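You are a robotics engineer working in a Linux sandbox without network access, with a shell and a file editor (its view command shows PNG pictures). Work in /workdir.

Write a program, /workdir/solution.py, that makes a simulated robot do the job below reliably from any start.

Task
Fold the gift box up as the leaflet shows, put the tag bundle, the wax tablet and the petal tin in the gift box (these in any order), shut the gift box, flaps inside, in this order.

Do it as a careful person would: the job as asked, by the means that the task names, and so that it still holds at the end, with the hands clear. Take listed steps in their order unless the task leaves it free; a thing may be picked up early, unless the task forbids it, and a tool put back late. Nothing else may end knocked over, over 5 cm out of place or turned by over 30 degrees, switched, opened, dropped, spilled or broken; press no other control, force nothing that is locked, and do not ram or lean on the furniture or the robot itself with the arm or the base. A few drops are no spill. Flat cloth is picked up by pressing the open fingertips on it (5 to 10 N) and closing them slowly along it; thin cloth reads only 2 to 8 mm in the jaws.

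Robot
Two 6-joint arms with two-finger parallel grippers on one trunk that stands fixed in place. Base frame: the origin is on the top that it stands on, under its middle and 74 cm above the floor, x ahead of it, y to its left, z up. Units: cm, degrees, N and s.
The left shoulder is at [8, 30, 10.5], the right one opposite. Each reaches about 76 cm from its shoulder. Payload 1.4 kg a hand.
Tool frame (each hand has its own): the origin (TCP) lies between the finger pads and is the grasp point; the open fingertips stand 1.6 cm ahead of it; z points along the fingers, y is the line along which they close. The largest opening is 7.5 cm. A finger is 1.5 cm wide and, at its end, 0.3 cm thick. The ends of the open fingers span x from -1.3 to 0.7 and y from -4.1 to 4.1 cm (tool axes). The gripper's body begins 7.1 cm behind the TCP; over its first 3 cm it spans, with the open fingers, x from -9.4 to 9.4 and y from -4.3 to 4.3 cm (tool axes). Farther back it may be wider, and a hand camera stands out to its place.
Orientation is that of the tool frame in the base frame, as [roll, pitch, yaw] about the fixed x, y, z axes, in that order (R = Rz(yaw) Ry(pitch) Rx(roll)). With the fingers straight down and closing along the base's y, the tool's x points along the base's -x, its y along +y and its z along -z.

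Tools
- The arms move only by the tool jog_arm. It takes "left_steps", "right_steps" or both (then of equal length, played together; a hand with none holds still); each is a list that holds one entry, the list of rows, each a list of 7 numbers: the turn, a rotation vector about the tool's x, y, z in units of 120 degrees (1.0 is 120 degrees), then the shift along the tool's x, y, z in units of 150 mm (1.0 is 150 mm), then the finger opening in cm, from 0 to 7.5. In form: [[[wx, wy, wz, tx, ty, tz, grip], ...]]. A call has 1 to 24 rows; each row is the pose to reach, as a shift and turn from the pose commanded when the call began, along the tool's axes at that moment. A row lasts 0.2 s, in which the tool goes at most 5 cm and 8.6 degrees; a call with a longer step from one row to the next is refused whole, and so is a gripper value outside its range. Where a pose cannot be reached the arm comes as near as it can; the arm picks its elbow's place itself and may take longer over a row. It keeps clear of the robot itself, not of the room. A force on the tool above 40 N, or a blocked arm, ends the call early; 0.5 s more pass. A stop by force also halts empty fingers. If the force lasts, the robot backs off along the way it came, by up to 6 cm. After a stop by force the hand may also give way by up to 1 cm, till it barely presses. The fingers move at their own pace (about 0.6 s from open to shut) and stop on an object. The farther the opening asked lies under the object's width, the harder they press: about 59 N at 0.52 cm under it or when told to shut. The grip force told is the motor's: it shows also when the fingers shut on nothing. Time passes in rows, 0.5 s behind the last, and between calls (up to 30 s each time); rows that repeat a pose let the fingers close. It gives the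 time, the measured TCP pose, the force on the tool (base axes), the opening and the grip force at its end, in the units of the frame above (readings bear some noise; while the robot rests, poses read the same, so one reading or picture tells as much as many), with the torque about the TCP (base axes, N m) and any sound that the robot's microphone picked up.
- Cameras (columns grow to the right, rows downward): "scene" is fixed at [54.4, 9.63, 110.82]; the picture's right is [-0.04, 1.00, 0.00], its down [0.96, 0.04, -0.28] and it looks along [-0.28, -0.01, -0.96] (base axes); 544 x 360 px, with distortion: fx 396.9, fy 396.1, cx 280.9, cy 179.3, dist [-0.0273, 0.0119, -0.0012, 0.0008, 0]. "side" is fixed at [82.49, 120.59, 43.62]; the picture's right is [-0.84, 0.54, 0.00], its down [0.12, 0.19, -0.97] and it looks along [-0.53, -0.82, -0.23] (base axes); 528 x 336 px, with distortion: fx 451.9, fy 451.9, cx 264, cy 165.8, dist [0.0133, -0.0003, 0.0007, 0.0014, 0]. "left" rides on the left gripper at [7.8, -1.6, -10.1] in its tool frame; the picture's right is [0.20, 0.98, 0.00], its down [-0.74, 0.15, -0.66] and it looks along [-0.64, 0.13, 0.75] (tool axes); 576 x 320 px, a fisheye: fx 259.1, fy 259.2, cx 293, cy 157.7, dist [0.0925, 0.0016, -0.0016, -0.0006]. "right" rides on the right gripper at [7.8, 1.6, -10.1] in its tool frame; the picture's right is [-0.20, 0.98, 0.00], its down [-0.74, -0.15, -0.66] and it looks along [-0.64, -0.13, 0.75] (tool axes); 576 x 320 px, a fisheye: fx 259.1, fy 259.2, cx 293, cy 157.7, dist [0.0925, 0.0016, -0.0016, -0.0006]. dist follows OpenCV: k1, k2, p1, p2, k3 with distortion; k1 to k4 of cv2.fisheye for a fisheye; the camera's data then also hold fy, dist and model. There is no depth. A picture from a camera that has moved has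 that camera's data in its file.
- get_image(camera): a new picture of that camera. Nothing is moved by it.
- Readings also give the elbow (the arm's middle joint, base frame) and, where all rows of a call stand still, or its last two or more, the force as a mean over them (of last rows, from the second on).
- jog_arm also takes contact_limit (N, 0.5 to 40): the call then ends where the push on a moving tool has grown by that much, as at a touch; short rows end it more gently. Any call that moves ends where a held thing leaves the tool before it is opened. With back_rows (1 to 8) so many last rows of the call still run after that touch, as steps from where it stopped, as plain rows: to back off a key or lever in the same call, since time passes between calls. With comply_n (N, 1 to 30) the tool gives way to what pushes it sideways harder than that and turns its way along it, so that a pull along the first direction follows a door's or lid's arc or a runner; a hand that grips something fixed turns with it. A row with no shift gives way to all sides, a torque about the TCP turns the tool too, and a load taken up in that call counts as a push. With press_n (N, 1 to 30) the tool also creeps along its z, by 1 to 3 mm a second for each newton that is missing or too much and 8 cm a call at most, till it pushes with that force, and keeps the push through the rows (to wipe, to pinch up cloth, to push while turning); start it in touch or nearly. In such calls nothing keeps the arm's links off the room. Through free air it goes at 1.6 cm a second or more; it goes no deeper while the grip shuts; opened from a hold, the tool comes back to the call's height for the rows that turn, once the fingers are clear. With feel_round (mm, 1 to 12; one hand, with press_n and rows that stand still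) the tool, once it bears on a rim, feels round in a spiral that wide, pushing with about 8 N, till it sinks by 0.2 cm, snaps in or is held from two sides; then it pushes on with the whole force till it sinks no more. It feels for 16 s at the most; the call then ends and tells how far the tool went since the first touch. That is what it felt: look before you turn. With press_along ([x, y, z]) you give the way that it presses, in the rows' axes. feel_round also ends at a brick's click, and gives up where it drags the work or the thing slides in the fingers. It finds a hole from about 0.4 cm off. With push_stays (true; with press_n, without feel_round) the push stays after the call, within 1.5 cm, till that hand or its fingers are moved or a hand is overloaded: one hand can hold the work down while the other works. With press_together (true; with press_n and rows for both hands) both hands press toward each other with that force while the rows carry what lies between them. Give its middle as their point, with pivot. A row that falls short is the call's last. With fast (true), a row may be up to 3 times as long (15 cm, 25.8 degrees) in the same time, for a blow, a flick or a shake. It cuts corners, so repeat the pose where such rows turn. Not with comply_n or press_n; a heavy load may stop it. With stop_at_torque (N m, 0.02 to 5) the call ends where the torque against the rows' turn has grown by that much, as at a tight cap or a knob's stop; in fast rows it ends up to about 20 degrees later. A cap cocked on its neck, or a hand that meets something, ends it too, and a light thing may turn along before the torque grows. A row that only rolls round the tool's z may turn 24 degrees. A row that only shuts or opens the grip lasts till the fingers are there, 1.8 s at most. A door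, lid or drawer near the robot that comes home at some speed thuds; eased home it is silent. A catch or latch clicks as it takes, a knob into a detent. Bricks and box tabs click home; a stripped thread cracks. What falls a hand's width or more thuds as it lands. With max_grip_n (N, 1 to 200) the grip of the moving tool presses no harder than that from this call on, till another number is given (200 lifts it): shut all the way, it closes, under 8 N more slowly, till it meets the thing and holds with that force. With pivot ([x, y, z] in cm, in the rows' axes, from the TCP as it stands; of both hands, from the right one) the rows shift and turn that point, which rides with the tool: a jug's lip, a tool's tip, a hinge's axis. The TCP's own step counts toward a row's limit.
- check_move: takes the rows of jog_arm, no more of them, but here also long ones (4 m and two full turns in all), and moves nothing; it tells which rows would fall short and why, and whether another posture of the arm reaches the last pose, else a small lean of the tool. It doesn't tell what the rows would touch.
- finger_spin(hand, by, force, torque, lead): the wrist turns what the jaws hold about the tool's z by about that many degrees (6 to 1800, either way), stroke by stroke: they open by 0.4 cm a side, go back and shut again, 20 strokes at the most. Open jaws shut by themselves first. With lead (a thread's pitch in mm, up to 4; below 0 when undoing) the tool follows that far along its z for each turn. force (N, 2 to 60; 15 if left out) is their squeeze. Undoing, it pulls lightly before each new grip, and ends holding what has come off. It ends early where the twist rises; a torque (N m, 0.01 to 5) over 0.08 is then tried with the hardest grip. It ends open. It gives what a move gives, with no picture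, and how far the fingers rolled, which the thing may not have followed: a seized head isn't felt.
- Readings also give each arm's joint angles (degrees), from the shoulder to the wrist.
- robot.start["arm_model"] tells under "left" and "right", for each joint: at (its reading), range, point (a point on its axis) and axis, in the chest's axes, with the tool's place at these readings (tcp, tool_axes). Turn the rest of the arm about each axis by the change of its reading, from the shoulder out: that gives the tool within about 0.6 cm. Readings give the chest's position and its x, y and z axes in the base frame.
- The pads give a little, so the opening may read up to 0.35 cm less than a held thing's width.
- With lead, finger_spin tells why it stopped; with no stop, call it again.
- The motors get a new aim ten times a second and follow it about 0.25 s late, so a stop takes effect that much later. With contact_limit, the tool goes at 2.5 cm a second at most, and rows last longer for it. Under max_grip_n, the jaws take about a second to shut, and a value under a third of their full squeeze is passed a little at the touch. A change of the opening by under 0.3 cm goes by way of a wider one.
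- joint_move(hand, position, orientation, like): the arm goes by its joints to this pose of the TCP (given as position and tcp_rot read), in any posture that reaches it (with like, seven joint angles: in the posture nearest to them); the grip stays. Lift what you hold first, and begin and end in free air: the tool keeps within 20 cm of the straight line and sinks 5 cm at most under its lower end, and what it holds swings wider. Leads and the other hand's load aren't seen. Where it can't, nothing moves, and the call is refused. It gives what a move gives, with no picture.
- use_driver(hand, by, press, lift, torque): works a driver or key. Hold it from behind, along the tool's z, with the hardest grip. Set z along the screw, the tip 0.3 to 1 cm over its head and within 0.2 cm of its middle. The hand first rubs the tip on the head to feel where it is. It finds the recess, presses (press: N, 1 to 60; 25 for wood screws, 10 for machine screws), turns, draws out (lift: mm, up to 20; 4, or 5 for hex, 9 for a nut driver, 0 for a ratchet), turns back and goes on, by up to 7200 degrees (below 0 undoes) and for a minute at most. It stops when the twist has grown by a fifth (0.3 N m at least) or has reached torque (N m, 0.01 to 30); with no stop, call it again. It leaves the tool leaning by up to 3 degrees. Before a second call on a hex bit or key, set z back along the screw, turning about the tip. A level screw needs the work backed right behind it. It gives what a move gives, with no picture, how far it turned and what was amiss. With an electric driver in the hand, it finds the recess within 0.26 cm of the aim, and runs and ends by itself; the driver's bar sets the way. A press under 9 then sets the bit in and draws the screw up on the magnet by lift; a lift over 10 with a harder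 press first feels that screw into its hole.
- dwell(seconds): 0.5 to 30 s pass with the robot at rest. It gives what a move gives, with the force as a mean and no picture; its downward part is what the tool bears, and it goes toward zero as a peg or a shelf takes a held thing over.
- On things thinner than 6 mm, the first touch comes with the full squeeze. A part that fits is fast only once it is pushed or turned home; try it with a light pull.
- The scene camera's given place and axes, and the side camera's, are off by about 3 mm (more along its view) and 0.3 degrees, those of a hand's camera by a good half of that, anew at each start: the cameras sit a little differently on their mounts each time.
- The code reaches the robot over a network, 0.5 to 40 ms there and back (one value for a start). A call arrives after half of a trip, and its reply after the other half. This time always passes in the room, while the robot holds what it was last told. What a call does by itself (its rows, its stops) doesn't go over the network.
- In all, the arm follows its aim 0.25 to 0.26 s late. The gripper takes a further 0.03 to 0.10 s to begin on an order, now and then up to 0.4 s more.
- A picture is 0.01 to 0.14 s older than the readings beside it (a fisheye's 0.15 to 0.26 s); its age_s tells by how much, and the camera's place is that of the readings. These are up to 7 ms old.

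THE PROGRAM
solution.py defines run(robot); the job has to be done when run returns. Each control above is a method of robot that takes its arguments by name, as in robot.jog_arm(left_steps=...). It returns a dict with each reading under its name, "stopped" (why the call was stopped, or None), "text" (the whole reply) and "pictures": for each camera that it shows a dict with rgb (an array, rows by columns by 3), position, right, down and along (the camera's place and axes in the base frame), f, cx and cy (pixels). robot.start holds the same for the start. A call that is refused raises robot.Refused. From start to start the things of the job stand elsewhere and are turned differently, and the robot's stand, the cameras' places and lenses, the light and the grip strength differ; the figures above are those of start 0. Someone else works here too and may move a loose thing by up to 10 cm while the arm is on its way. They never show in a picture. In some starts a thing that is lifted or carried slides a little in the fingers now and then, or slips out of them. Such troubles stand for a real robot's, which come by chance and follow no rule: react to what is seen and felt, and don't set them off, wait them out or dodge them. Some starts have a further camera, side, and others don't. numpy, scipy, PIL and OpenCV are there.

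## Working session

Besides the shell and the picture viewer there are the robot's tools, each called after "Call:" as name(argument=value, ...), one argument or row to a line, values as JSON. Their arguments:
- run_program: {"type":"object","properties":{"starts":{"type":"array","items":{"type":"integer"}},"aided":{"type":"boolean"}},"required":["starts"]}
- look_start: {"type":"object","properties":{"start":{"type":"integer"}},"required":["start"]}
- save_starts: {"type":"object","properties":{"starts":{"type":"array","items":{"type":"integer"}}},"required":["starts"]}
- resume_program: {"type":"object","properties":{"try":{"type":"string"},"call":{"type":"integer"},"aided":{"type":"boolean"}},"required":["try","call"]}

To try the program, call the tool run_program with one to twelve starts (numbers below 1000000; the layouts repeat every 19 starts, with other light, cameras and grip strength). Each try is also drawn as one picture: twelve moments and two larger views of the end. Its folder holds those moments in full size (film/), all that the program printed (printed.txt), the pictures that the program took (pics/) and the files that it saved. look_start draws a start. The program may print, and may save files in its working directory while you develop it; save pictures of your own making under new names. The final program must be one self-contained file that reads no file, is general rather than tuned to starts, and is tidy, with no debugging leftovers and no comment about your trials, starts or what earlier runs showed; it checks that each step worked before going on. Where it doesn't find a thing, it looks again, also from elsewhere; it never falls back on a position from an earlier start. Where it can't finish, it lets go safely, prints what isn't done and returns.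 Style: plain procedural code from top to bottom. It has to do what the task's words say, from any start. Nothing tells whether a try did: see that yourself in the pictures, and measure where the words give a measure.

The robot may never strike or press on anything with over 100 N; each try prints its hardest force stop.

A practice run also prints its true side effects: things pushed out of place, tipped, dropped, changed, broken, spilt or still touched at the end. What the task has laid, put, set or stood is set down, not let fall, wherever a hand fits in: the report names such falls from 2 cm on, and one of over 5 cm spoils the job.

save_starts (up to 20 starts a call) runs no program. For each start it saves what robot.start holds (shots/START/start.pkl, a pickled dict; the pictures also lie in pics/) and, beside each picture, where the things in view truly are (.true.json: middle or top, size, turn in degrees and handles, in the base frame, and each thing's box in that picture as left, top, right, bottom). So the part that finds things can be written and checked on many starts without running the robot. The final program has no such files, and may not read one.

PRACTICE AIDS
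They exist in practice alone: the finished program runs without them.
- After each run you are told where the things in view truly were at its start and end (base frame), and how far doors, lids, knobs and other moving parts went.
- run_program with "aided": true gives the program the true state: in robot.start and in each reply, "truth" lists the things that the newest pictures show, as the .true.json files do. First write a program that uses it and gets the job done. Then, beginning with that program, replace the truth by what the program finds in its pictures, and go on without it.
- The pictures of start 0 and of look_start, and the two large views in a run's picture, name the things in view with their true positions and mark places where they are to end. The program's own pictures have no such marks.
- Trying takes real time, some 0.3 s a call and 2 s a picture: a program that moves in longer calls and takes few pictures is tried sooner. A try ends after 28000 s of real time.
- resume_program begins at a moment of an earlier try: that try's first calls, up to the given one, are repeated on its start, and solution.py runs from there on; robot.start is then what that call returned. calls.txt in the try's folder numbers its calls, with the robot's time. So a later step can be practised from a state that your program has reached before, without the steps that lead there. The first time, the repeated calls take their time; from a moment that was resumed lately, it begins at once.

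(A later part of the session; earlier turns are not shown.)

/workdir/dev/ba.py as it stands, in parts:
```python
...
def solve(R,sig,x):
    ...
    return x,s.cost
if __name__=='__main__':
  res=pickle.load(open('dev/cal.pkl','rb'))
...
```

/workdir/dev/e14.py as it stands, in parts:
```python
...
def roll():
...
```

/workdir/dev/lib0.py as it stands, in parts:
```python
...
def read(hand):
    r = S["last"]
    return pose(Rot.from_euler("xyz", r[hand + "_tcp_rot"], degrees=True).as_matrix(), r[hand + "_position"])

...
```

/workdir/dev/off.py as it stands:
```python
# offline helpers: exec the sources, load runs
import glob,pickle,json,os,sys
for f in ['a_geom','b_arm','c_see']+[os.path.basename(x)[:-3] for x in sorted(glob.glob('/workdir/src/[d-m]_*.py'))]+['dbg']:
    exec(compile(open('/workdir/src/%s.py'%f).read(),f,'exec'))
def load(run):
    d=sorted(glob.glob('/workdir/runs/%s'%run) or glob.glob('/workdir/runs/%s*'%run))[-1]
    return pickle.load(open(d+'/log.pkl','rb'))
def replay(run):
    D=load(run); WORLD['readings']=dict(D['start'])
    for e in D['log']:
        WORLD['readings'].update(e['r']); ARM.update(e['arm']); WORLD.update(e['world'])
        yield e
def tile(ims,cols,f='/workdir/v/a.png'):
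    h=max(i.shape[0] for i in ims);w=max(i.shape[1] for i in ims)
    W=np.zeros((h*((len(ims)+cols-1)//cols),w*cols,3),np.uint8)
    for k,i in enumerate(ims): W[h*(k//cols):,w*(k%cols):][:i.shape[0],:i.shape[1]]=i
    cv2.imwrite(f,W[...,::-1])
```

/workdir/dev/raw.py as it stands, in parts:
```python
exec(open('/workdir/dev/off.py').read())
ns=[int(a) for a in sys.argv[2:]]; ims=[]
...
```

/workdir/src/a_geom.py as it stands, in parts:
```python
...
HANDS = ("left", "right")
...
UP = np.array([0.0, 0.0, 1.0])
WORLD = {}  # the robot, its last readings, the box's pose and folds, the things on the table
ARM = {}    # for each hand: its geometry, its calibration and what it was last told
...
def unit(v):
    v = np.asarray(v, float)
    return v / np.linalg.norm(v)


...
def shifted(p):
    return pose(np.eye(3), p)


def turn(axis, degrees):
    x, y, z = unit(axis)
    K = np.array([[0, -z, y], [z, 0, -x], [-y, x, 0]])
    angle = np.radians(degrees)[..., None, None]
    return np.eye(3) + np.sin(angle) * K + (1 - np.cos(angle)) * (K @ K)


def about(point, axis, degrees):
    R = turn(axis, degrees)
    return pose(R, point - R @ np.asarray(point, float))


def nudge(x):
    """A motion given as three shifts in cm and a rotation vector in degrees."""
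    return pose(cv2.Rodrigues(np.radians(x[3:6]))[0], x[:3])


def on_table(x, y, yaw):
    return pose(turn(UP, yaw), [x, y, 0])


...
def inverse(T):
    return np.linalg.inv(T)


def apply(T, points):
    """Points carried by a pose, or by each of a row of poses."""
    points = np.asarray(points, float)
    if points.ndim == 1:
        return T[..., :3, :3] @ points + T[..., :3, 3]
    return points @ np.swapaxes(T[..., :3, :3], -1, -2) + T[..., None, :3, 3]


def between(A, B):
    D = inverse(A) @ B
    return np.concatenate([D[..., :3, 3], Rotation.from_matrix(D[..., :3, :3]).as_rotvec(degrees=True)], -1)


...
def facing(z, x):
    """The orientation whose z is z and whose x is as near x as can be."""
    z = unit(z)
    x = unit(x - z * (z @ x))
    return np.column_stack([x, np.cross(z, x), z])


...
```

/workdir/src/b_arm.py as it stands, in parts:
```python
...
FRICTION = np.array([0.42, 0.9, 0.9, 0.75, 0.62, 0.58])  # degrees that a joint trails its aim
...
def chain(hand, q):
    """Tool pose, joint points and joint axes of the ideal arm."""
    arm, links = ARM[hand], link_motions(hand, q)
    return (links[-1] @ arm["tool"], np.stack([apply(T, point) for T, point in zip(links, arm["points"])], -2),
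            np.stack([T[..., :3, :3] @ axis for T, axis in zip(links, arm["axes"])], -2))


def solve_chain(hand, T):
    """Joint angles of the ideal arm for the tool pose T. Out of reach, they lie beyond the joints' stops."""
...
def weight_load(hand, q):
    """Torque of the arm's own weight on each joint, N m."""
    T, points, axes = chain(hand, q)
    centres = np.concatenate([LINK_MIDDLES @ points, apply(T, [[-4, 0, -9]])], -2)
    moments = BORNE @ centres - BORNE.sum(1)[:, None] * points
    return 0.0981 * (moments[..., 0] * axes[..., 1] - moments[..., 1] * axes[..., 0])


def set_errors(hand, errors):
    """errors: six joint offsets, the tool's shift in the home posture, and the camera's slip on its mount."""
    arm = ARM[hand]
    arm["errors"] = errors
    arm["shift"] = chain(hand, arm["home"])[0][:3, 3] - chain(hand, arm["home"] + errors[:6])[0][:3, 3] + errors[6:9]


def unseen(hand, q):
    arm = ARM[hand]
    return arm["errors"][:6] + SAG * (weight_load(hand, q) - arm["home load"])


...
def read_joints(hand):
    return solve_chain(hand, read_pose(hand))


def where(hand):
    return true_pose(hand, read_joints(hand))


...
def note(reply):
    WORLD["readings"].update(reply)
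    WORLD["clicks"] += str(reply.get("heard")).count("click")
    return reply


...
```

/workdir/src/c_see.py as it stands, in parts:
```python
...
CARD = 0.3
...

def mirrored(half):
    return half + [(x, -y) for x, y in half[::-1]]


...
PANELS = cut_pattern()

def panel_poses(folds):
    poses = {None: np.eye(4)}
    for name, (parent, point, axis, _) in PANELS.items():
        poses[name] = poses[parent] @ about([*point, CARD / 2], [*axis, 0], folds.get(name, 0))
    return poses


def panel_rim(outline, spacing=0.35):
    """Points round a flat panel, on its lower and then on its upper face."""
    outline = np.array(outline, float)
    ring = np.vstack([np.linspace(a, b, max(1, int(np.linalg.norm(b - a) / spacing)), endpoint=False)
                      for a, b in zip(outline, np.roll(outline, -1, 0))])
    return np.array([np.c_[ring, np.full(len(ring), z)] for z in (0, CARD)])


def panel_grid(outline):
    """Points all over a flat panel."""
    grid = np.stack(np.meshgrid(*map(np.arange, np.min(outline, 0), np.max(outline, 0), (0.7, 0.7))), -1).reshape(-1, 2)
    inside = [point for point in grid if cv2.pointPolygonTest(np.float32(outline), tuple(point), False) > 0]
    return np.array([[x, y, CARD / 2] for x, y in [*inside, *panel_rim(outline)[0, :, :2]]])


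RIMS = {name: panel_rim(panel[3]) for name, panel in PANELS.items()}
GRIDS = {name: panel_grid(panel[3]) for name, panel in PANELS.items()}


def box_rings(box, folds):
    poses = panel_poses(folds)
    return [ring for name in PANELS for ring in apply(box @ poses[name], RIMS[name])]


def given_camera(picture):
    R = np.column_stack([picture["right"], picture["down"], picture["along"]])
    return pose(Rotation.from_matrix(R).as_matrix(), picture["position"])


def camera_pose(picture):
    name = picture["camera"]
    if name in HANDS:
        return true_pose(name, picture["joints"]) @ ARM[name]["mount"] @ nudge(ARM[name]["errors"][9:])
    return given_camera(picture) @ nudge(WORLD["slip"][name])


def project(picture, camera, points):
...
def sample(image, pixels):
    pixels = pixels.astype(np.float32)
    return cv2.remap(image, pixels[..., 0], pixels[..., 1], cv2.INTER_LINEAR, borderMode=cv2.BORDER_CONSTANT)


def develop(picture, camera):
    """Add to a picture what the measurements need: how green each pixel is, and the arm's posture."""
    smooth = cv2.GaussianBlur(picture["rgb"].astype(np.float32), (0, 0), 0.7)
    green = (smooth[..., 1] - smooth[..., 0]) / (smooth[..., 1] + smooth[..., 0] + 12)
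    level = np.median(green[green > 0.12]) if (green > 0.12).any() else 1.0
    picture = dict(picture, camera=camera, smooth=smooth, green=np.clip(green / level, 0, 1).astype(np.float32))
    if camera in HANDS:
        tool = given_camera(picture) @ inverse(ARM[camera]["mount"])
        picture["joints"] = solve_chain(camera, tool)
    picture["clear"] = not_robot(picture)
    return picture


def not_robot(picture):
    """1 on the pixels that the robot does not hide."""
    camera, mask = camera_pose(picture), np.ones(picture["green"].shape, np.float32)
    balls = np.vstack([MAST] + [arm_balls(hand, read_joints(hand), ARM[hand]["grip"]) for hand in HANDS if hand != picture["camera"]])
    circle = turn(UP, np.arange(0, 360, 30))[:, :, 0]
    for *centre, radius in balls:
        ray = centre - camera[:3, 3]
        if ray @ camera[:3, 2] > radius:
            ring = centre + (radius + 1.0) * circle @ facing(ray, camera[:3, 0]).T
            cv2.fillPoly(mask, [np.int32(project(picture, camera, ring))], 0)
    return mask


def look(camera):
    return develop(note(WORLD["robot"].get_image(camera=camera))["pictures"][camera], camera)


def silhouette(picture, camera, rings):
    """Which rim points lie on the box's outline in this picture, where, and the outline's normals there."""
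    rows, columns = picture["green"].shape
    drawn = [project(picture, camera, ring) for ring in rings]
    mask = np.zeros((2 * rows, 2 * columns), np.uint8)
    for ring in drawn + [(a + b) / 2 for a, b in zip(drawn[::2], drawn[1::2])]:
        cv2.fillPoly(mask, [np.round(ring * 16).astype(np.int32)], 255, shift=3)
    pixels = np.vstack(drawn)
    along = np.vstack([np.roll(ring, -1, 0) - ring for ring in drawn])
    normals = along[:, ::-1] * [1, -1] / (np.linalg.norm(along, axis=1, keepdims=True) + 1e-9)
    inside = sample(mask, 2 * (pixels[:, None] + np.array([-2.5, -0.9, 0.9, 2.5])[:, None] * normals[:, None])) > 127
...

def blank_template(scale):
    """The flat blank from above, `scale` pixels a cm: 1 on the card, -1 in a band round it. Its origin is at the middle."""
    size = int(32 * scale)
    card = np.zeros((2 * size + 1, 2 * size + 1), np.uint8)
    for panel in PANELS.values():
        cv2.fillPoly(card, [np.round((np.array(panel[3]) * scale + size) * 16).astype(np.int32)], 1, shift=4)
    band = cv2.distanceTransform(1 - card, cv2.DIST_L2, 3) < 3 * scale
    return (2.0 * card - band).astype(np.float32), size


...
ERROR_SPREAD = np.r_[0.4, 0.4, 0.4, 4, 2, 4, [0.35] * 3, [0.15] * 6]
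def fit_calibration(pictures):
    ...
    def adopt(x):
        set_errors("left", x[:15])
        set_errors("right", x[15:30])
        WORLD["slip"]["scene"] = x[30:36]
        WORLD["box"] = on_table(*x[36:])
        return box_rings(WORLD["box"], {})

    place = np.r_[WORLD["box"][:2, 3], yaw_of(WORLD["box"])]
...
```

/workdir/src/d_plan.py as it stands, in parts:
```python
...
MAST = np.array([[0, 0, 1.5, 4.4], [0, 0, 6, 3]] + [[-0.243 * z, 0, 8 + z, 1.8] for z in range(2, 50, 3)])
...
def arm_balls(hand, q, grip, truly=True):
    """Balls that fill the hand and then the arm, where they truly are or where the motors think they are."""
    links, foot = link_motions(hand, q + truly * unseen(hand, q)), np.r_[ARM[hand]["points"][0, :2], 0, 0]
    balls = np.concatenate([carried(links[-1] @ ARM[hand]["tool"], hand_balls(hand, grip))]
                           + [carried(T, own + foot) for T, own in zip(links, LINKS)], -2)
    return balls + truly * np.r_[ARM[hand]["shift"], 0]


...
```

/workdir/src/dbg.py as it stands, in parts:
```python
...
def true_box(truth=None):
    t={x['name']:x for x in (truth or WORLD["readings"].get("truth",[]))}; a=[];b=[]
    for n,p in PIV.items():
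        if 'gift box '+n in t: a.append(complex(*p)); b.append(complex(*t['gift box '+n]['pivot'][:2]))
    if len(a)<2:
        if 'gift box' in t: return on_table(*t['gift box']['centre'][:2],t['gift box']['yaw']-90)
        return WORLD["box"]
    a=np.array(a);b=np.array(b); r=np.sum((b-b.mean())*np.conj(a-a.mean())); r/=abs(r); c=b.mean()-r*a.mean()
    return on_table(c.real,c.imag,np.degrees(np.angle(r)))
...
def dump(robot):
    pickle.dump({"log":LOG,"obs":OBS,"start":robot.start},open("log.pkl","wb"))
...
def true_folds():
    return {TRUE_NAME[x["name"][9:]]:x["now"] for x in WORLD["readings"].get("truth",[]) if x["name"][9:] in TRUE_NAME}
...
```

View /workdir/v/a.png

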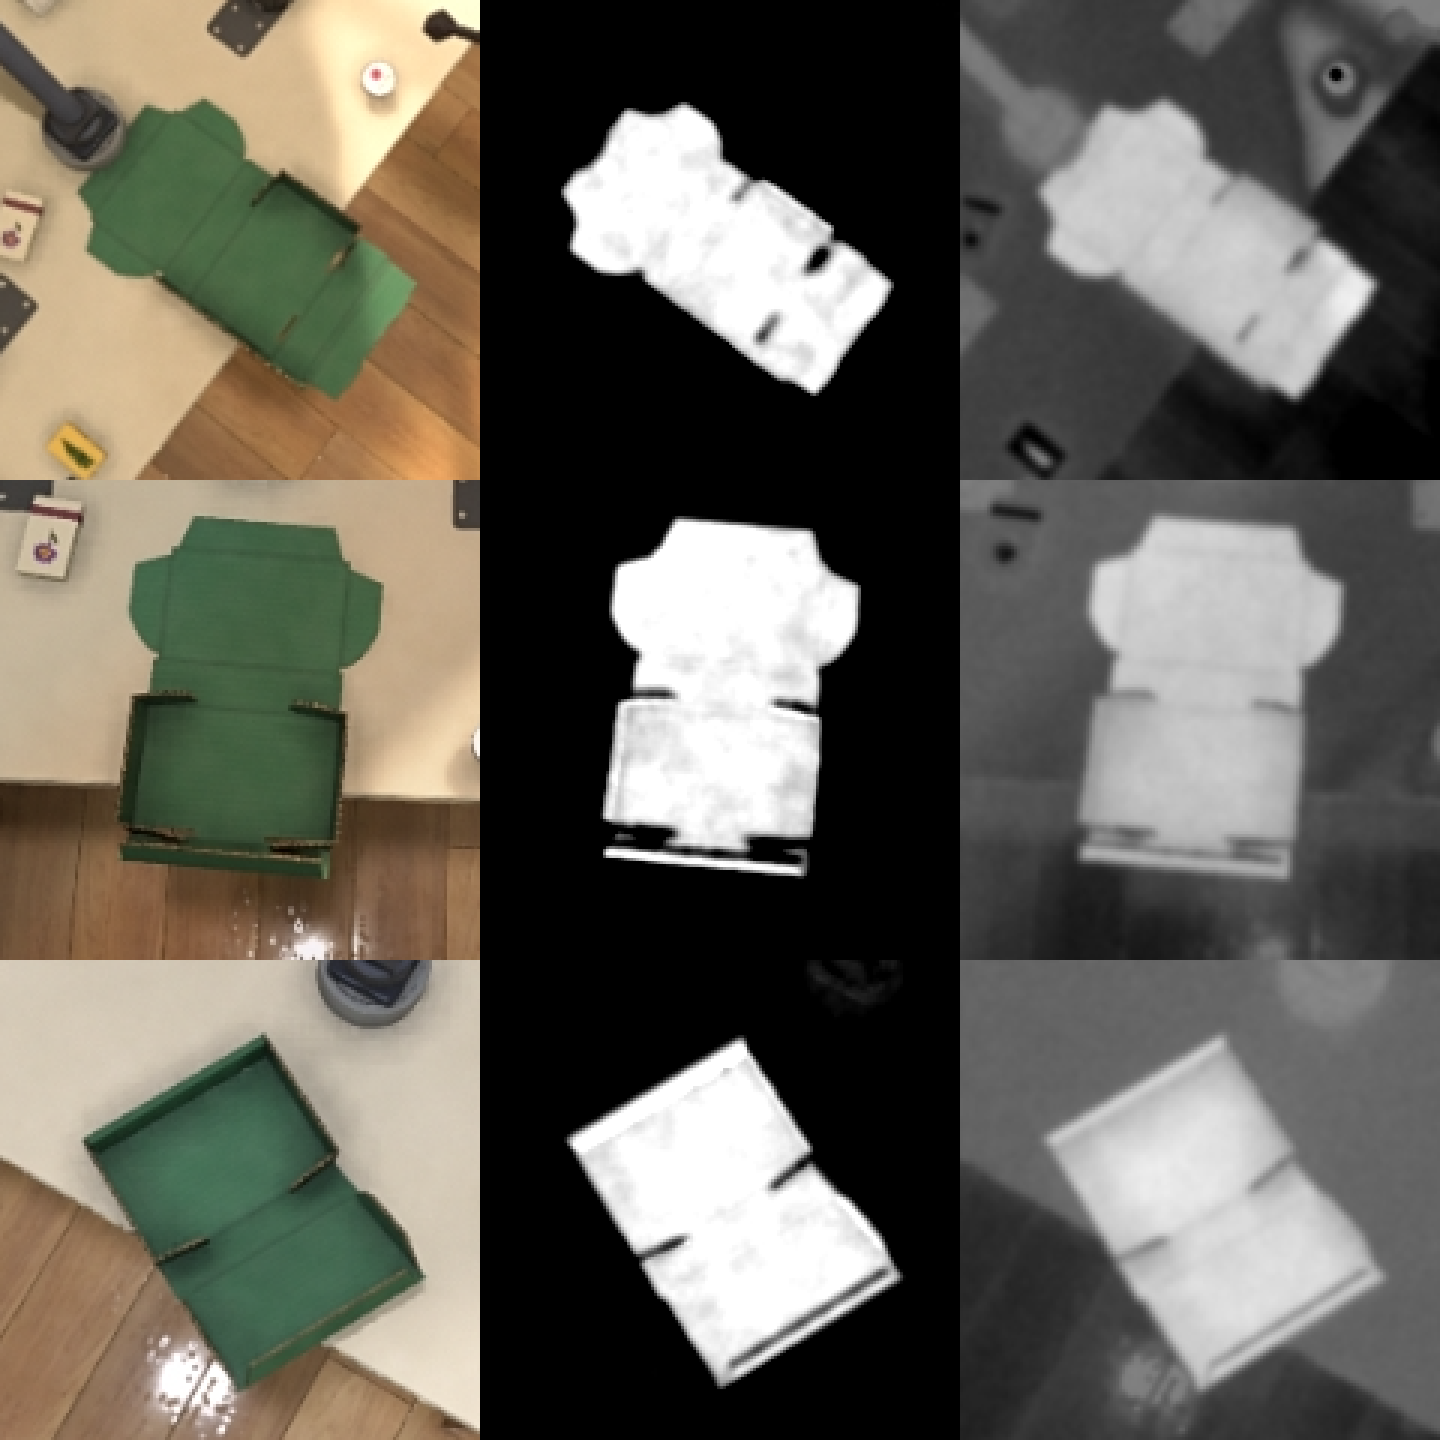

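```bash
cd /workdir && cp -r src src_ctx6 && python3 - <<'E'
s=open('src/c_see.py').read()
a=s.index('def panel_poses'); b=s.index('def given_camera')
s=s[:a]+'''def panel_poses(folds):
    poses = {}
    for name, (parent, point, axis, _) in PANELS.items():
        poses[name] = poses.get(parent, np.eye(4)) @ about([*point, CARD / 2], [*axis, 0], folds.get(name, 0))
    return poses


def panel_map():
    """The flat blank at a pixel a millimetre, with its origin in the middle: the number of the panel there, or -1."""
    numbers = np.full((641, 641), -1, np.int32)
    for number, panel in enumerate(PANELS.values()):
        cv2.fillPoly(numbers, [np.int32(np.round(np.array(panel[3]) * 160 + 5120))], number, shift=4)
    return numbers


def panel_at(x, y):
    return PANEL_MAP[tuple((np.clip(10 * part, -320, 320) + 320.5).astype(int) for part in (y, x))]


def rim_points():
    """Points along the flat panels' outlines: the number of their panel, their place, and the way out of the panel."""
    rows = []
    for number, panel in enumerate(PANELS.values()):
        corners = np.array([[x, y, CARD / 2] for x, y in panel[3]])
        for a, b in zip(corners, np.roll(corners, -1, 0)):
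            count, out = round(np.linalg.norm(b - a) / 0.45), unit(np.cross(b - a, UP) * cv2.contourArea(np.float32(panel[3]), True))
            rows += [(number, a + (b - a) * (k + 0.5) / count, out) for k in range(count)]
    return map(np.array, zip(*rows))


def panel_grid(number, outline):
    """Points all over a flat panel."""
    x, y = np.mgrid[-26:16:0.7, -14:14:0.7]
    inside = panel_at(x, y) == number
    return np.array([[*spot, CARD / 2] for spot in [*zip(x[inside], y[inside]), *outline, *RIM[RIM_PANEL == number, :2]]])


PANEL_MAP = panel_map()
RIM_PANEL, RIM, RIM_OUT = rim_points()
IS_CUT = panel_at(*(RIM + 0.14 * RIM_OUT).T[:2]) < 0
GRIDS = {name: panel_grid(number, panel[3]) for number, (name, panel) in enumerate(PANELS.items())}


def box_rim():
    """Where the panels and the points of their rims are."""
    poses = WORLD["box"] @ np.array(list(panel_poses(WORLD["folds"]).values()))
    return poses, np.einsum("nij,nj->ni", poses[RIM_PANEL, :3, :3], RIM) + poses[RIM_PANEL, :3, 3]


'''+s[b:]
a=s.index('def develop'); b=s.index('def blank_template')
s=s[:a]+'''def develop(picture, camera):
    """Add to a picture what the measurements need: how green each pixel is, and the arm's posture."""
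    smooth = cv2.GaussianBlur(picture["rgb"].astype(np.float32), (0, 0), 0.7)
    green = (smooth[..., 1] - smooth[..., 0]) / (smooth[..., 1] + smooth[..., 0] + 12)
    green /= np.median(green[green > 0.12]) if (green > 0.12).any() else 1.0
    picture = dict(picture, camera=camera, smooth=smooth, green=np.clip(green, 0, 1), brown=cv2.GaussianBlur(2 - green, (0, 0), 1))
    if camera in HANDS:
        tool = given_camera(picture) @ inverse(ARM[camera]["mount"])
        picture["joints"] = solve_chain(camera, tool)
    picture["clear"] = not_robot(picture)
    return picture


def not_robot(picture):
    """1 on the pixels that the robot does not hide."""
    name, camera, mask = picture["camera"], camera_pose(picture), np.ones(picture["green"].shape, np.float32)
    balls = np.vstack([MAST] + [arm_balls(hand, read_joints(hand), ARM[hand]["grip"]) for hand in HANDS if hand != name])
    circle = turn(UP, np.arange(0, 360, 30))[:, :, 0]
    for *centre, radius in balls:
        ray = centre - camera[:3, 3]
        if ray @ camera[:3, 2] > radius:
            ring = centre + (radius + 1.0) * circle @ facing(ray, camera[:3, 0]).T
            cv2.fillPoly(mask, [np.int32(project(picture, camera, ring))], 0)
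    for s in (1, -1) * (name in HANDS):
        finger = (FINGER_CORNERS + [0, WORLD["readings"][name + "_width"] / 2, 0]) * [1, s, 1]
        for corners in (finger, PALM_CORNERS * [1, s, 1]):
            cv2.fillPoly(mask, [cv2.convexHull(np.int32(project(picture, ARM[name]["mount"], corners)))], 0)
    return cv2.erode(mask, np.ones((13, 13)) if name in HANDS else np.ones((3, 3)), borderValue=0)


def look(camera):
    return develop(note(WORLD["robot"].get_image(camera=camera))["pictures"][camera], camera)


def expected_edges(picture):
    """The rim points that should show in a picture, as a step from the card to the background or as a brown cut between green on both sides.
    For each: its number, pixel and normal, the length it stands for, and how far along the normal to find green twice, no green, and the edge."""
    camera, (poses, points) = camera_pose(picture), box_rim()
    pixels = project(picture, camera, points)
    index = np.flatnonzero(sample(picture["clear"], pixels[None])[0] > 0.5)
    rays, axes = points[index] - camera[:3, 3], poses[RIM_PANEL[index], :3, :3]
    distance, out = np.linalg.norm(rays, axis=1), np.einsum("nij,nj->ni", axes, RIM_OUT[index])
    along = np.cross(axes[..., 2], out)
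    aside = np.cross(rays, along)
    aside /= np.linalg.norm(aside, axis=1, keepdims=True)
    half = CARD / 2 * np.abs((axes[..., 2] * aside).sum(1)) * picture["f"] / distance
    probes = rays + np.multiply.outer([-1, 0, 1], ((half + 1.5) * distance / picture["f"])[:, None] * aside)
    eyes = np.float32(apply(inverse(poses), camera[:3, 3]).T[..., None, None])
    ways = np.float32(np.tensordot(poses[:, :3, :3].T, probes, (1, 2)))
    depth = (np.float32([0, CARD])[:, None, None, None] - eyes[2]) / (ways[2] + 1e-9)
    hit = (panel_at(eyes[0] + depth * ways[0], eyes[1] + depth * ways[1]) == np.arange(len(poses))[:, None, None]) & (depth > 0)
    hidden = (hit[:, :, 1] & (depth[:, :, 1] < 1 - 0.5 / distance) & (np.arange(len(poses))[:, None] != RIM_PANEL[index])).any((0, 1))
    (before, _, beyond), cut = hit.any((0, 1)), IS_CUT[index] & ((out * rays).sum(1) < 0)
    step, line = before != beyond, before & beyond & cut & (half > 0.35)
    ahead = project(picture, camera, points[index] + 0.45 * along) - pixels[index]
    length = np.linalg.norm(ahead, axis=1) + 1e-9
    normals = ahead[:, ::-1] * [-1, 1] * (np.where(before, 1, -1) / length)[:, None]
    inside = np.where(cut, -half, half) - 3
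    offsets = np.where(line, [inside, half + 3, 0 * half, 0 * half], [inside, inside, half + 2.5, half]).T
    keep = (step | line) & ~hidden
    return index[keep], pixels[index][keep], normals[keep], np.minimum(length, 4)[keep], offsets[keep]


def edge_strength(picture, pixels, normals, offsets):
    """How much the picture looks like the expected edges, -1 to 1, when each is moved to each of its pixels."""
    a, b, c = (sample(picture["green"], pixels + (normals * offsets[:, k, None])[:, None]) for k in range(3))
    return np.minimum(a, b) - c


def agreement(picture, shifts=((0, 0),)):
    """How many pixels of the expected edges the picture bears out, less those that it doesn't, for each of some shifts of the picture."""
    index, pixels, normals, length, offsets = expected_edges(picture)
    return length @ (edge_strength(picture, pixels[:, None] + shifts, normals, offsets).clip(0, 0.8) - 0.3) if len(index) else np.zeros(len(shifts))


def find_edges(picture, reach):
    """Look across the expected edges, `reach` pixels each way: the rim points whose edge is found, where, their normals and weights."""
    index, pixels, normals, length, offsets = expected_edges(picture)
    if len(index) == 0:
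        return index, pixels, normals, length
    tried, each, line = np.arange(-reach, reach + 0.01, 0.5), np.arange(len(index)), offsets[:, 1:2] > offsets[:, :1]
    spots = pixels[:, None] + tried[:, None] * normals[:, None]
    inner, outer = (sample(picture["smooth"], spots + (normals * (offsets[:, 3:] + side))[:, None]) for side in (-0.5, 0.5))
    peaks = np.where(line, sample(picture["brown"], spots), (outer - inner) @ [0.7, 0.15, 0.15])
    score = (edge_strength(picture, spots, normals, offsets) > np.where(line, 0.3, 0.5)) * peaks * np.exp(-0.5 * (tried / reach) ** 2)
    best = np.clip(score.argmax(1), 1, len(tried) - 2)
    for _ in range(3):
        best = np.clip(best + peaks[each[:, None], best[:, None] + [-1, 0, 1]].argmax(1) - 1, 1, len(tried) - 2)
    a, b, c = peaks[each, best - 1], peaks[each, best], peaks[each, best + 1]
    offset = tried[best] + 0.5 * np.clip(0.5 * (a - c) / np.minimum(a - 2 * b + c, -1e-6), -1, 1)
    found = score.max(1) > 0.5
    return index[found], (pixels + offset[:, None] * normals)[found], normals[found], length[found] / 12


def fit_outline(pictures, adopt, guess, prior, spread, reaches):
    """Tune values, which adopt(values) puts into effect, till the box's rims lie on their edges in the pictures. Gives their uncertainty."""
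    values = np.array(guess, float)

    def misses(x):
        adopt(x)
        points = box_rim()[1]
        return np.concatenate([((project(picture, camera_pose(picture), points[index]) - pixels) * normals).sum(1)
                               for picture, (index, pixels, normals, _) in zip(pictures, edges)])

    for reach in reaches:
        adopt(values)
        spans = [reach if picture["camera"] in HANDS else max(2, reach / 3) for picture in pictures]
        edges = list(map(find_edges, pictures, spans))
        noise = np.repeat(spans, [len(found[0]) for found in edges]) / 3
        miss, trust = misses(values), np.concatenate([found[3] for found in edges]) / noise ** 2
        J = np.array([(misses(values + 0.01 * e) - miss) / 0.01 for e in np.eye(len(values))]).T
        change = np.zeros(len(values))
        for ease in (2, 1.4, 1, 1, 1):
            weight = trust / (1 + ((miss + J @ change) / noise / ease) ** 2) ** 2
            H = J.T @ (J * weight[:, None]) + np.diag(spread ** -2.0)
            change = -np.linalg.solve(H, J.T @ (weight * miss) + (values - prior) / spread ** 2)
        values += change
    adopt(values)
    return np.sqrt(np.diag(np.linalg.inv(H)))


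'''+s[b:]
s=s.replace('''        WORLD["box"] = on_table(*x[36:])
        return box_rings(WORLD["box"], {})
''','''        WORLD["box"] = on_table(*x[36:])
''')
s=s.replace('''

def mirrored''','''# Corners of a finger (y from its pad outward) and of half the gripper's body, as the hand's own camera sees them.
FINGER_CORNERS = np.array([[0.3, 0, 1.6], [-0.6, 0, 1.6], [-0.6, 0.4, 1.6], [0.6, 0, -6.5], [0.6, 2.2, -4.2], [0.6, 2.2, -6.5], [-9, 0, -5], [-3, 2.2, -3]])
PALM_CORNERS = np.array([[0.8, 0, -6.4], [0.8, 4.5, -6.4], [0.8, 4.5, -12], [0.8, 0, -12]])


def mirrored''',1)
open('src/c_see.py','w').write(s)
E
cat > dev/ovl.py <<'E'
# ovl.py RUN n n n : pictures with the truth model drawn
exec(open('/workdir/dev/off.py').read())
def draw(p,scale=1,reach=0):
    im=p['rgb'].copy(); im[p['clear']<0.5,2]=120
    if p['camera']=='scene':
        x,y=project(p,camera_pose(p),apply(WORLD['box'],[-4,0,0])).astype(int); o=np.array([max(0,x-144),max(0,y-80)]); im=im[o[1]:o[1]+160,o[0]:o[0]+288]; scale*=2
    else: o=np.zeros(2)
    im=cv2.resize(im,None,fx=scale,fy=scale,interpolation=cv2.INTER_CUBIC)
    index,px,n,l,off=expected_edges(p)
    for q,nn,of in zip(px,n,off):
        c=(q+nn*of[3]+0.5-o)*scale-0.5
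        cv2.circle(im,tuple(np.int32(c*8)),9,(0,255,255) if of[1]>of[0] else (255,0,255),-1,cv2.LINE_AA,3)
    return im
if __name__=='__main__' and len(sys.argv)>2:
    ns=[int(a) for a in sys.argv[2:]]; ims=[]; F={}
    for e in replay(sys.argv[1]):
        F.update(true_folds())
        if e['n'] in ns:
            for c,p in e['r']['pictures'].items():
                WORLD['box']=true_box(); WORLD['folds']={**WORLD['folds'],**F}
                p=develop(p,c); ims.append(draw(p,1.4)); t=time.time(); agreement(p); print('%.4f'%(time.time()-t),end=' ')
    tile(ims,2)
E
export OMP_NUM_THREADS=1 OPENBLAS_NUM_THREADS=1; python3 dev/ovl.py 044_start0 166 167 187 209 210 213
```

```text
0.0021 0.0016 0.0019 0.0017 0.0016 0.0020 
```

View /workdir/v/a.png

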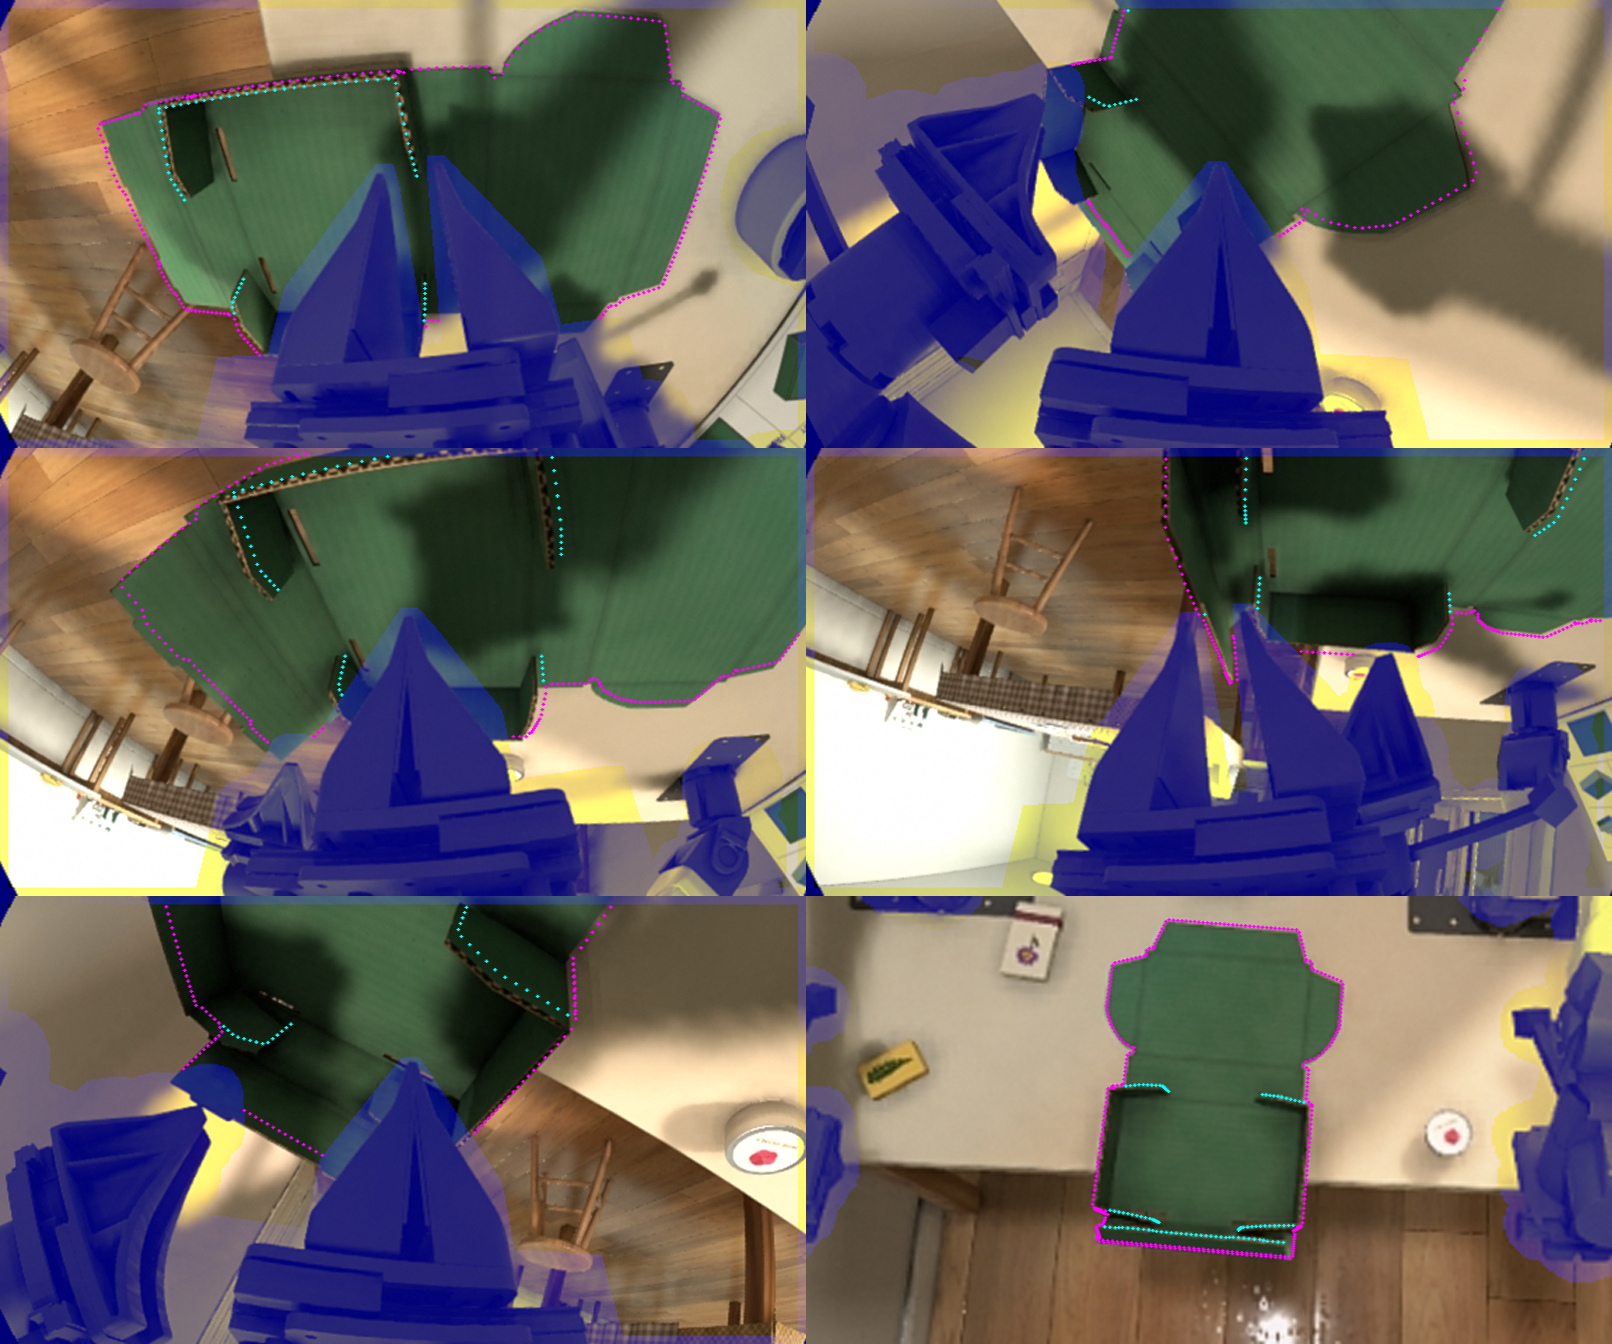

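```bash
cd /workdir && cat > dev/data.py <<'E'
# pictures of a run with the true state at each
exec(open('/workdir/dev/ovl.py').read().split("if __name__")[0])
def pictures_of(run,only=None):
    out={}; F={}; T={}
    L=load(run)['log']
    for k,e in enumerate(replay(run)):
        for h in ARM: ARM[h].setdefault('slack',np.zeros(6))
        F.update(true_folds())
        for x in e['r'].get('truth',[]): T[x['name']]=x
        for c,p in e['r'].get('pictures',{}).items():
            if only and not only(e['n'],c): continue
            p=develop(p,c); p['n']=e['n']; t={x['name']:x for x in e['r'].get('truth',[])}
            p['true']={'box':true_box(),'folds':{**WORLD['folds'],**F},'tilt':t.get('gift box',{}).get('tilt',0),'seen':set(true_folds()),'all':dict(T)}
            p['arm']={h:dict(ARM[h]) for h in ARM}; p['world']={k:v for k,v in WORLD.items() if k!='readings'}; p['readings']={k:v for k,v in WORLD['readings'].items() if k not in('pictures','truth')}
            out[e['n']]=p
    return out
E
cat > dev/res.py <<'E'
exec(open('/workdir/dev/data.py').read())
R=[]
for run in ['038','039','040','044_start0','045','044_start2','044_start3','044_start5']:
    P=pictures_of(run,lambda n,c:c in HANDS and (run!='038' or n<251))
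    err={h:ARM[h]['errors'].copy() for h in HANDS}
    for n,p in P.items():
        if p['true']['tilt']>1: continue
        h=p['camera']; WORLD['box']=p['true']['box']; WORLD['folds']=p['true']['folds']
        set_errors(h,err[h]); C0=camera_pose(p); _cp=camera_pose; X=np.zeros(6)
        camera_pose=lambda p:C0@nudge(X)
        def adopt(x): X[:]=x
        a0=agreement(p)[0]
        sd=fit_outline([p],adopt,np.zeros(6),np.zeros(6),np.r_[.6,.6,.6,2,2,2],(24,16,12,8,5,3,3))
        a1=agreement(p)[0]; tot=expected_edges(p)[3].sum()*0.5
        R.append(dict(run=run,n=n,h=h,q=p['joints'],lead=p['arm'][h]['lead'],C=C0@nudge(X),X=X.copy(),sd=sd,a=a1,tot=tot,edges=find_edges(p,3),pts=box_rim()[1],pic={k:p[k] for k in ('f','fy','cx','cy','dist','model','camera','joints')},arm=dict(ARM[h])))
        camera_pose=_cp
    r=[x for x in R if x['run']==run]
    print(run,len(r),'rms',np.sqrt(np.mean([x['X']**2 for x in r],0)),'sd',np.median([x['sd'] for x in r],0),'agree',np.percentile([x['a']/(x['tot']+1) for x in r],[0,10,50,90]))
pickle.dump(R,open('/tmp/res.pkl','wb'))
E
export OMP_NUM_THREADS=1 OPENBLAS_NUM_THREADS=1; time python3 dev/res.py
```

```text
038 57 rms [0.28 0.26 0.2  0.47 0.56 0.38] sd [0.17 0.12 0.09 0.29 0.35 0.18] agree [0.56 0.69 0.82 0.93]
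039 40 rms [0.17 0.29 0.19 0.53 0.43 0.49] sd [0.17 0.2  0.14 0.48 0.42 0.28] agree [0.   0.47 0.72 0.92]
040 20 rms [0.26 0.27 0.18 0.74 0.55 0.61] sd [0.22 0.27 0.16 0.63 0.52 0.35] agree [0.   0.54 0.85 0.95]
044_start0 56 rms [0.28 0.33 0.23 0.64 0.77 0.62] sd [0.15 0.17 0.1  0.35 0.32 0.19] agree [0.51 0.64 0.77 0.94]
045 22 rms [0.41 0.23 0.31 1.09 1.12 0.95] sd [0.1  0.24 0.14 0.39 0.29 0.24] agree [0.25 0.42 0.78 0.9 ]
044_start2 57 rms [0.29 0.33 0.21 0.78 0.63 0.53] sd [0.2  0.15 0.12 0.31 0.4  0.18] agree [0.   0.66 0.87 0.94]
044_start3 40 rms [0.28 0.38 0.17 0.49 0.58 0.37] sd [0.21 0.15 0.11 0.3  0.41 0.26] agree [0.59 0.68 0.82 0.94]
044_start5 58 rms [0.29 0.3  0.19 0.52 0.5  0.51] sd [0.19 0.15 0.12 0.32 0.41 0.21] agree [0.62 0.7  0.84 0.95]
real	0m17.154s
user	0m16.525s
sys	0m0.608s
```

```bash
cd /workdir && cat > dev/res2.py <<'E'
exec(open('/workdir/dev/off.py').read())
from scipy.optimize import least_squares
R=[r for r in pickle.load(open('/tmp/res.pkl','rb')) if r['a']>0.6*r['tot'] and r['tot']>100]
S={'038':6,'039':6,'040':6,'044_start0':0,'045':0,'044_start2':2,'044_start3':3,'044_start5':5}
G={}
for r in R:
    idx,px,n,w=r['edges']; f=lambda x:((project(r['pic'],r['C']@nudge(x),r['pts'][idx])-px)*n).sum(1)
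    m=f(np.zeros(6)); J=np.array([(f(0.01*e)-m)/0.01 for e in np.eye(6)]).T; w=w/(1+m**2)**2
    cov=np.linalg.inv(J.T@(J*w[:,None])+1e-3*np.eye(6))+np.diag([.04**2]*3+[.1**2]*3)
    r['L']=np.linalg.cholesky(np.linalg.inv(cov)).T
    ARM[r['h']]=r['arm']; r['load']=weight_load(r['h'],r['q'])
    G.setdefault((S[r['run']],r['h']),[]).append(r)
def fit(key,terms,show=False):
    g=G[key]; h=key[1]; ARM[h]=dict(g[0]['arm'])
    q=np.array([r['q'] for r in g]); load=np.array([r['load'] for r in g]); lead=np.array([r['lead'] for r in g])/FRICTION; C=np.array([r['C'] for r in g]); L=np.array([r['L'] for r in g])
    F={'sag':load-ARM[h]['home load'],'lead':lead,'scale':(q-ARM[h]['home'])/100,'sin':np.sin(np.radians(q)),'cos':np.cos(np.radians(q))}
    for t in (0.02,0.1,0.3): F['back%g'%t]=np.tanh(load/t)-np.tanh(ARM[h]['home load']/t)
    def d(x):
        set_errors(h,x[:15]); dq=sum([F[t]*x[15+6*k:21+6*k] for k,t in enumerate(terms)],0*q)
        T=shifted(ARM[h]['shift'])@chain(h,q+unseen(h,q)+dq)[0]@ARM[h]['mount']@nudge(x[9:15])
        return between(C,T)
    sp=np.r_[ERROR_SPREAD,np.ones(6*len(terms))]
    res=lambda x:np.r_[np.einsum('nij,nj->ni',L,d(x)).ravel(),x/sp]
    x0=np.r_[g[0]['arm']['errors'],np.zeros(6*len(terms))]
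    r0=np.sqrt(np.mean(res(x0)**2))
    s=least_squares(res,x0,loss='soft_l1',f_scale=2)
    return r0,np.sqrt(np.mean(s.fun**2)),s.x
if __name__=='__main__':
  for terms in ([],['sag'],['lead'],['scale'],['back0.02'],['back0.1'],['sin','cos'],['sag','lead','back0.1','scale']):
    o=[fit(k,terms) for k in G]
    if not terms: print('as calibrated',np.array([x[0] for x in o])); print(np.array([x[2] for x in o]))
    print(terms,np.array([x[1] for x in o]))
    if terms:
        X=np.array([x[2][15:] for x in o]); print('   mean',X.mean(0),'\n   sd  ',X.std(0))
E
export OMP_NUM_THREADS=1 OPENBLAS_NUM_THREADS=1; time python3 dev/res2.py
```

```text
as calibrated [2.85 2.91 4.96 3.4  3.1  2.77 3.51 2.97 4.05 2.62]
[[ 0.22 -0.12  0.46 -0.77  0.72 -2.34 -0.    0.04 -0.34 -0.13  0.04  0.1  -0.09  0.12  0.15]
 [ 0.05  0.05  0.4  -0.85  1.34 -0.02 -0.15  0.04 -0.36  0.17  0.06 -0.3  -0.13 -0.19 -0.23]
 [-0.08  0.36  1.21 -7.52  0.56  1.24  0.12  0.21 -0.3  -0.08 -0.25  0.46  0.19  0.09  0.1 ]
 [-0.02 -1.02  0.93  1.25 -0.8  -4.1  -0.18  0.08 -0.15  0.02  0.03 -0.33  0.06 -0.13 -0.13]
 [-0.96  0.02 -0.12  1.9  -0.17 -5.16 -0.4   0.28 -0.37 -0.32  0.16  0.3  -0.22  0.06  0.14]
 [-0.2  -0.45  0.07 -0.29  0.1   1.47 -0.16  0.02 -0.15  0.2   0.14  0.23  0.04 -0.02 -0.06]
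 [-0.89  0.24  1.04 -1.04 -1.11 -0.34 -0.16  0.19 -0.37 -0.18 -0.06  0.12 -0.08  0.16  0.21]
 [-0.26 -0.23 -0.3   2.24 -0.28  0.67 -0.2  -0.01 -0.18  0.2   0.27  0.24  0.07  0.08  0.02]
 [-0.47 -0.34  0.59  1.24 -0.15 -0.88 -0.3   0.07 -0.34  0.07  0.19  0.02 -0.03 -0.22 -0.22]
 [-0.1  -0.42  0.8   2.27  0.07  0.96 -0.25  0.06 -0.42  0.27  0.18  0.08  0.03  0.05 -0.01]]
[] [2.33 2.57 4.   2.66 2.29 2.5  2.5  2.48 2.79 2.43]
['sag'] [2.3  2.46 3.87 2.48 1.98 2.34 2.3  2.31 2.73 2.3 ]
   mean [ 0.   -0.08 -0.06  0.12 -0.01  0.08] 
   sd   [0.   0.05 0.35 0.46 0.43 0.28]
['lead'] [2.05 2.05 3.83 2.19 2.01 1.9  2.1  1.95 2.29 1.89]
   mean [-0.2  -0.19 -0.2  -0.16 -0.13 -0.15] 
   sd   [0.03 0.11 0.1  0.08 0.06 0.1 ]
['scale'] [2.28 2.44 3.75 2.45 2.01 2.29 2.38 2.29 2.59 2.31]
   mean [ 0.06 -0.4   0.31 -0.55 -0.1  -0.33] 
   sd   [0.25 0.9  0.64 0.72 0.36 0.15]
['back0.02'] [2.29 2.5  3.57 2.61 2.23 2.44 2.36 2.43 2.73 2.37]
   mean [0.   0.13 0.   0.09 0.11 0.24] 
   sd   [0.   0.29 0.   0.21 0.1  0.18]
['back0.1'] [2.29 2.51 3.55 2.61 2.24 2.44 2.37 2.43 2.73 2.36]
   mean [-0.    0.14 -0.    0.14  0.14  0.74] 
   sd   [0.   0.31 0.   0.3  0.11 0.55]
['sin', 'cos'] [2.21 2.31 3.49 2.4  1.88 2.23 2.22 2.2  2.53 2.23]
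   mean [-0.05 -0.32  0.15 -0.05  0.92 -0.18 -0.06  0.49 -0.25  0.3   0.28 -0.36] 
   sd   [0.24 0.48 0.58 0.67 0.57 0.13 0.19 0.6  0.53 0.54 0.22 0.14]
['sag', 'lead', 'back0.1', 'scale'] [1.93 1.83 3.09 1.95 1.56 1.65 1.58 1.6  2.05 1.75]
   mean [ 0.   -0.08 -0.07 -0.56 -0.31 -0.1  -0.19 -0.1  -0.25 -0.16 -0.09 -0.11  0.    0.06 -0.    0.19  0.21 -1.4  -0.07  0.01  0.21 -1.34  0.46 -0.34] 
   sd   [0.   0.13 0.42 0.97 0.8  0.05 0.03 0.08 0.09 0.11 0.1  0.09 0.   0.17 0.   0.41 0.3  0.96 0.37 1.49 0.44 1.31 0.58 0.11]
real	0m12.596s
user	0m12.513s
sys	0m0.052s
```

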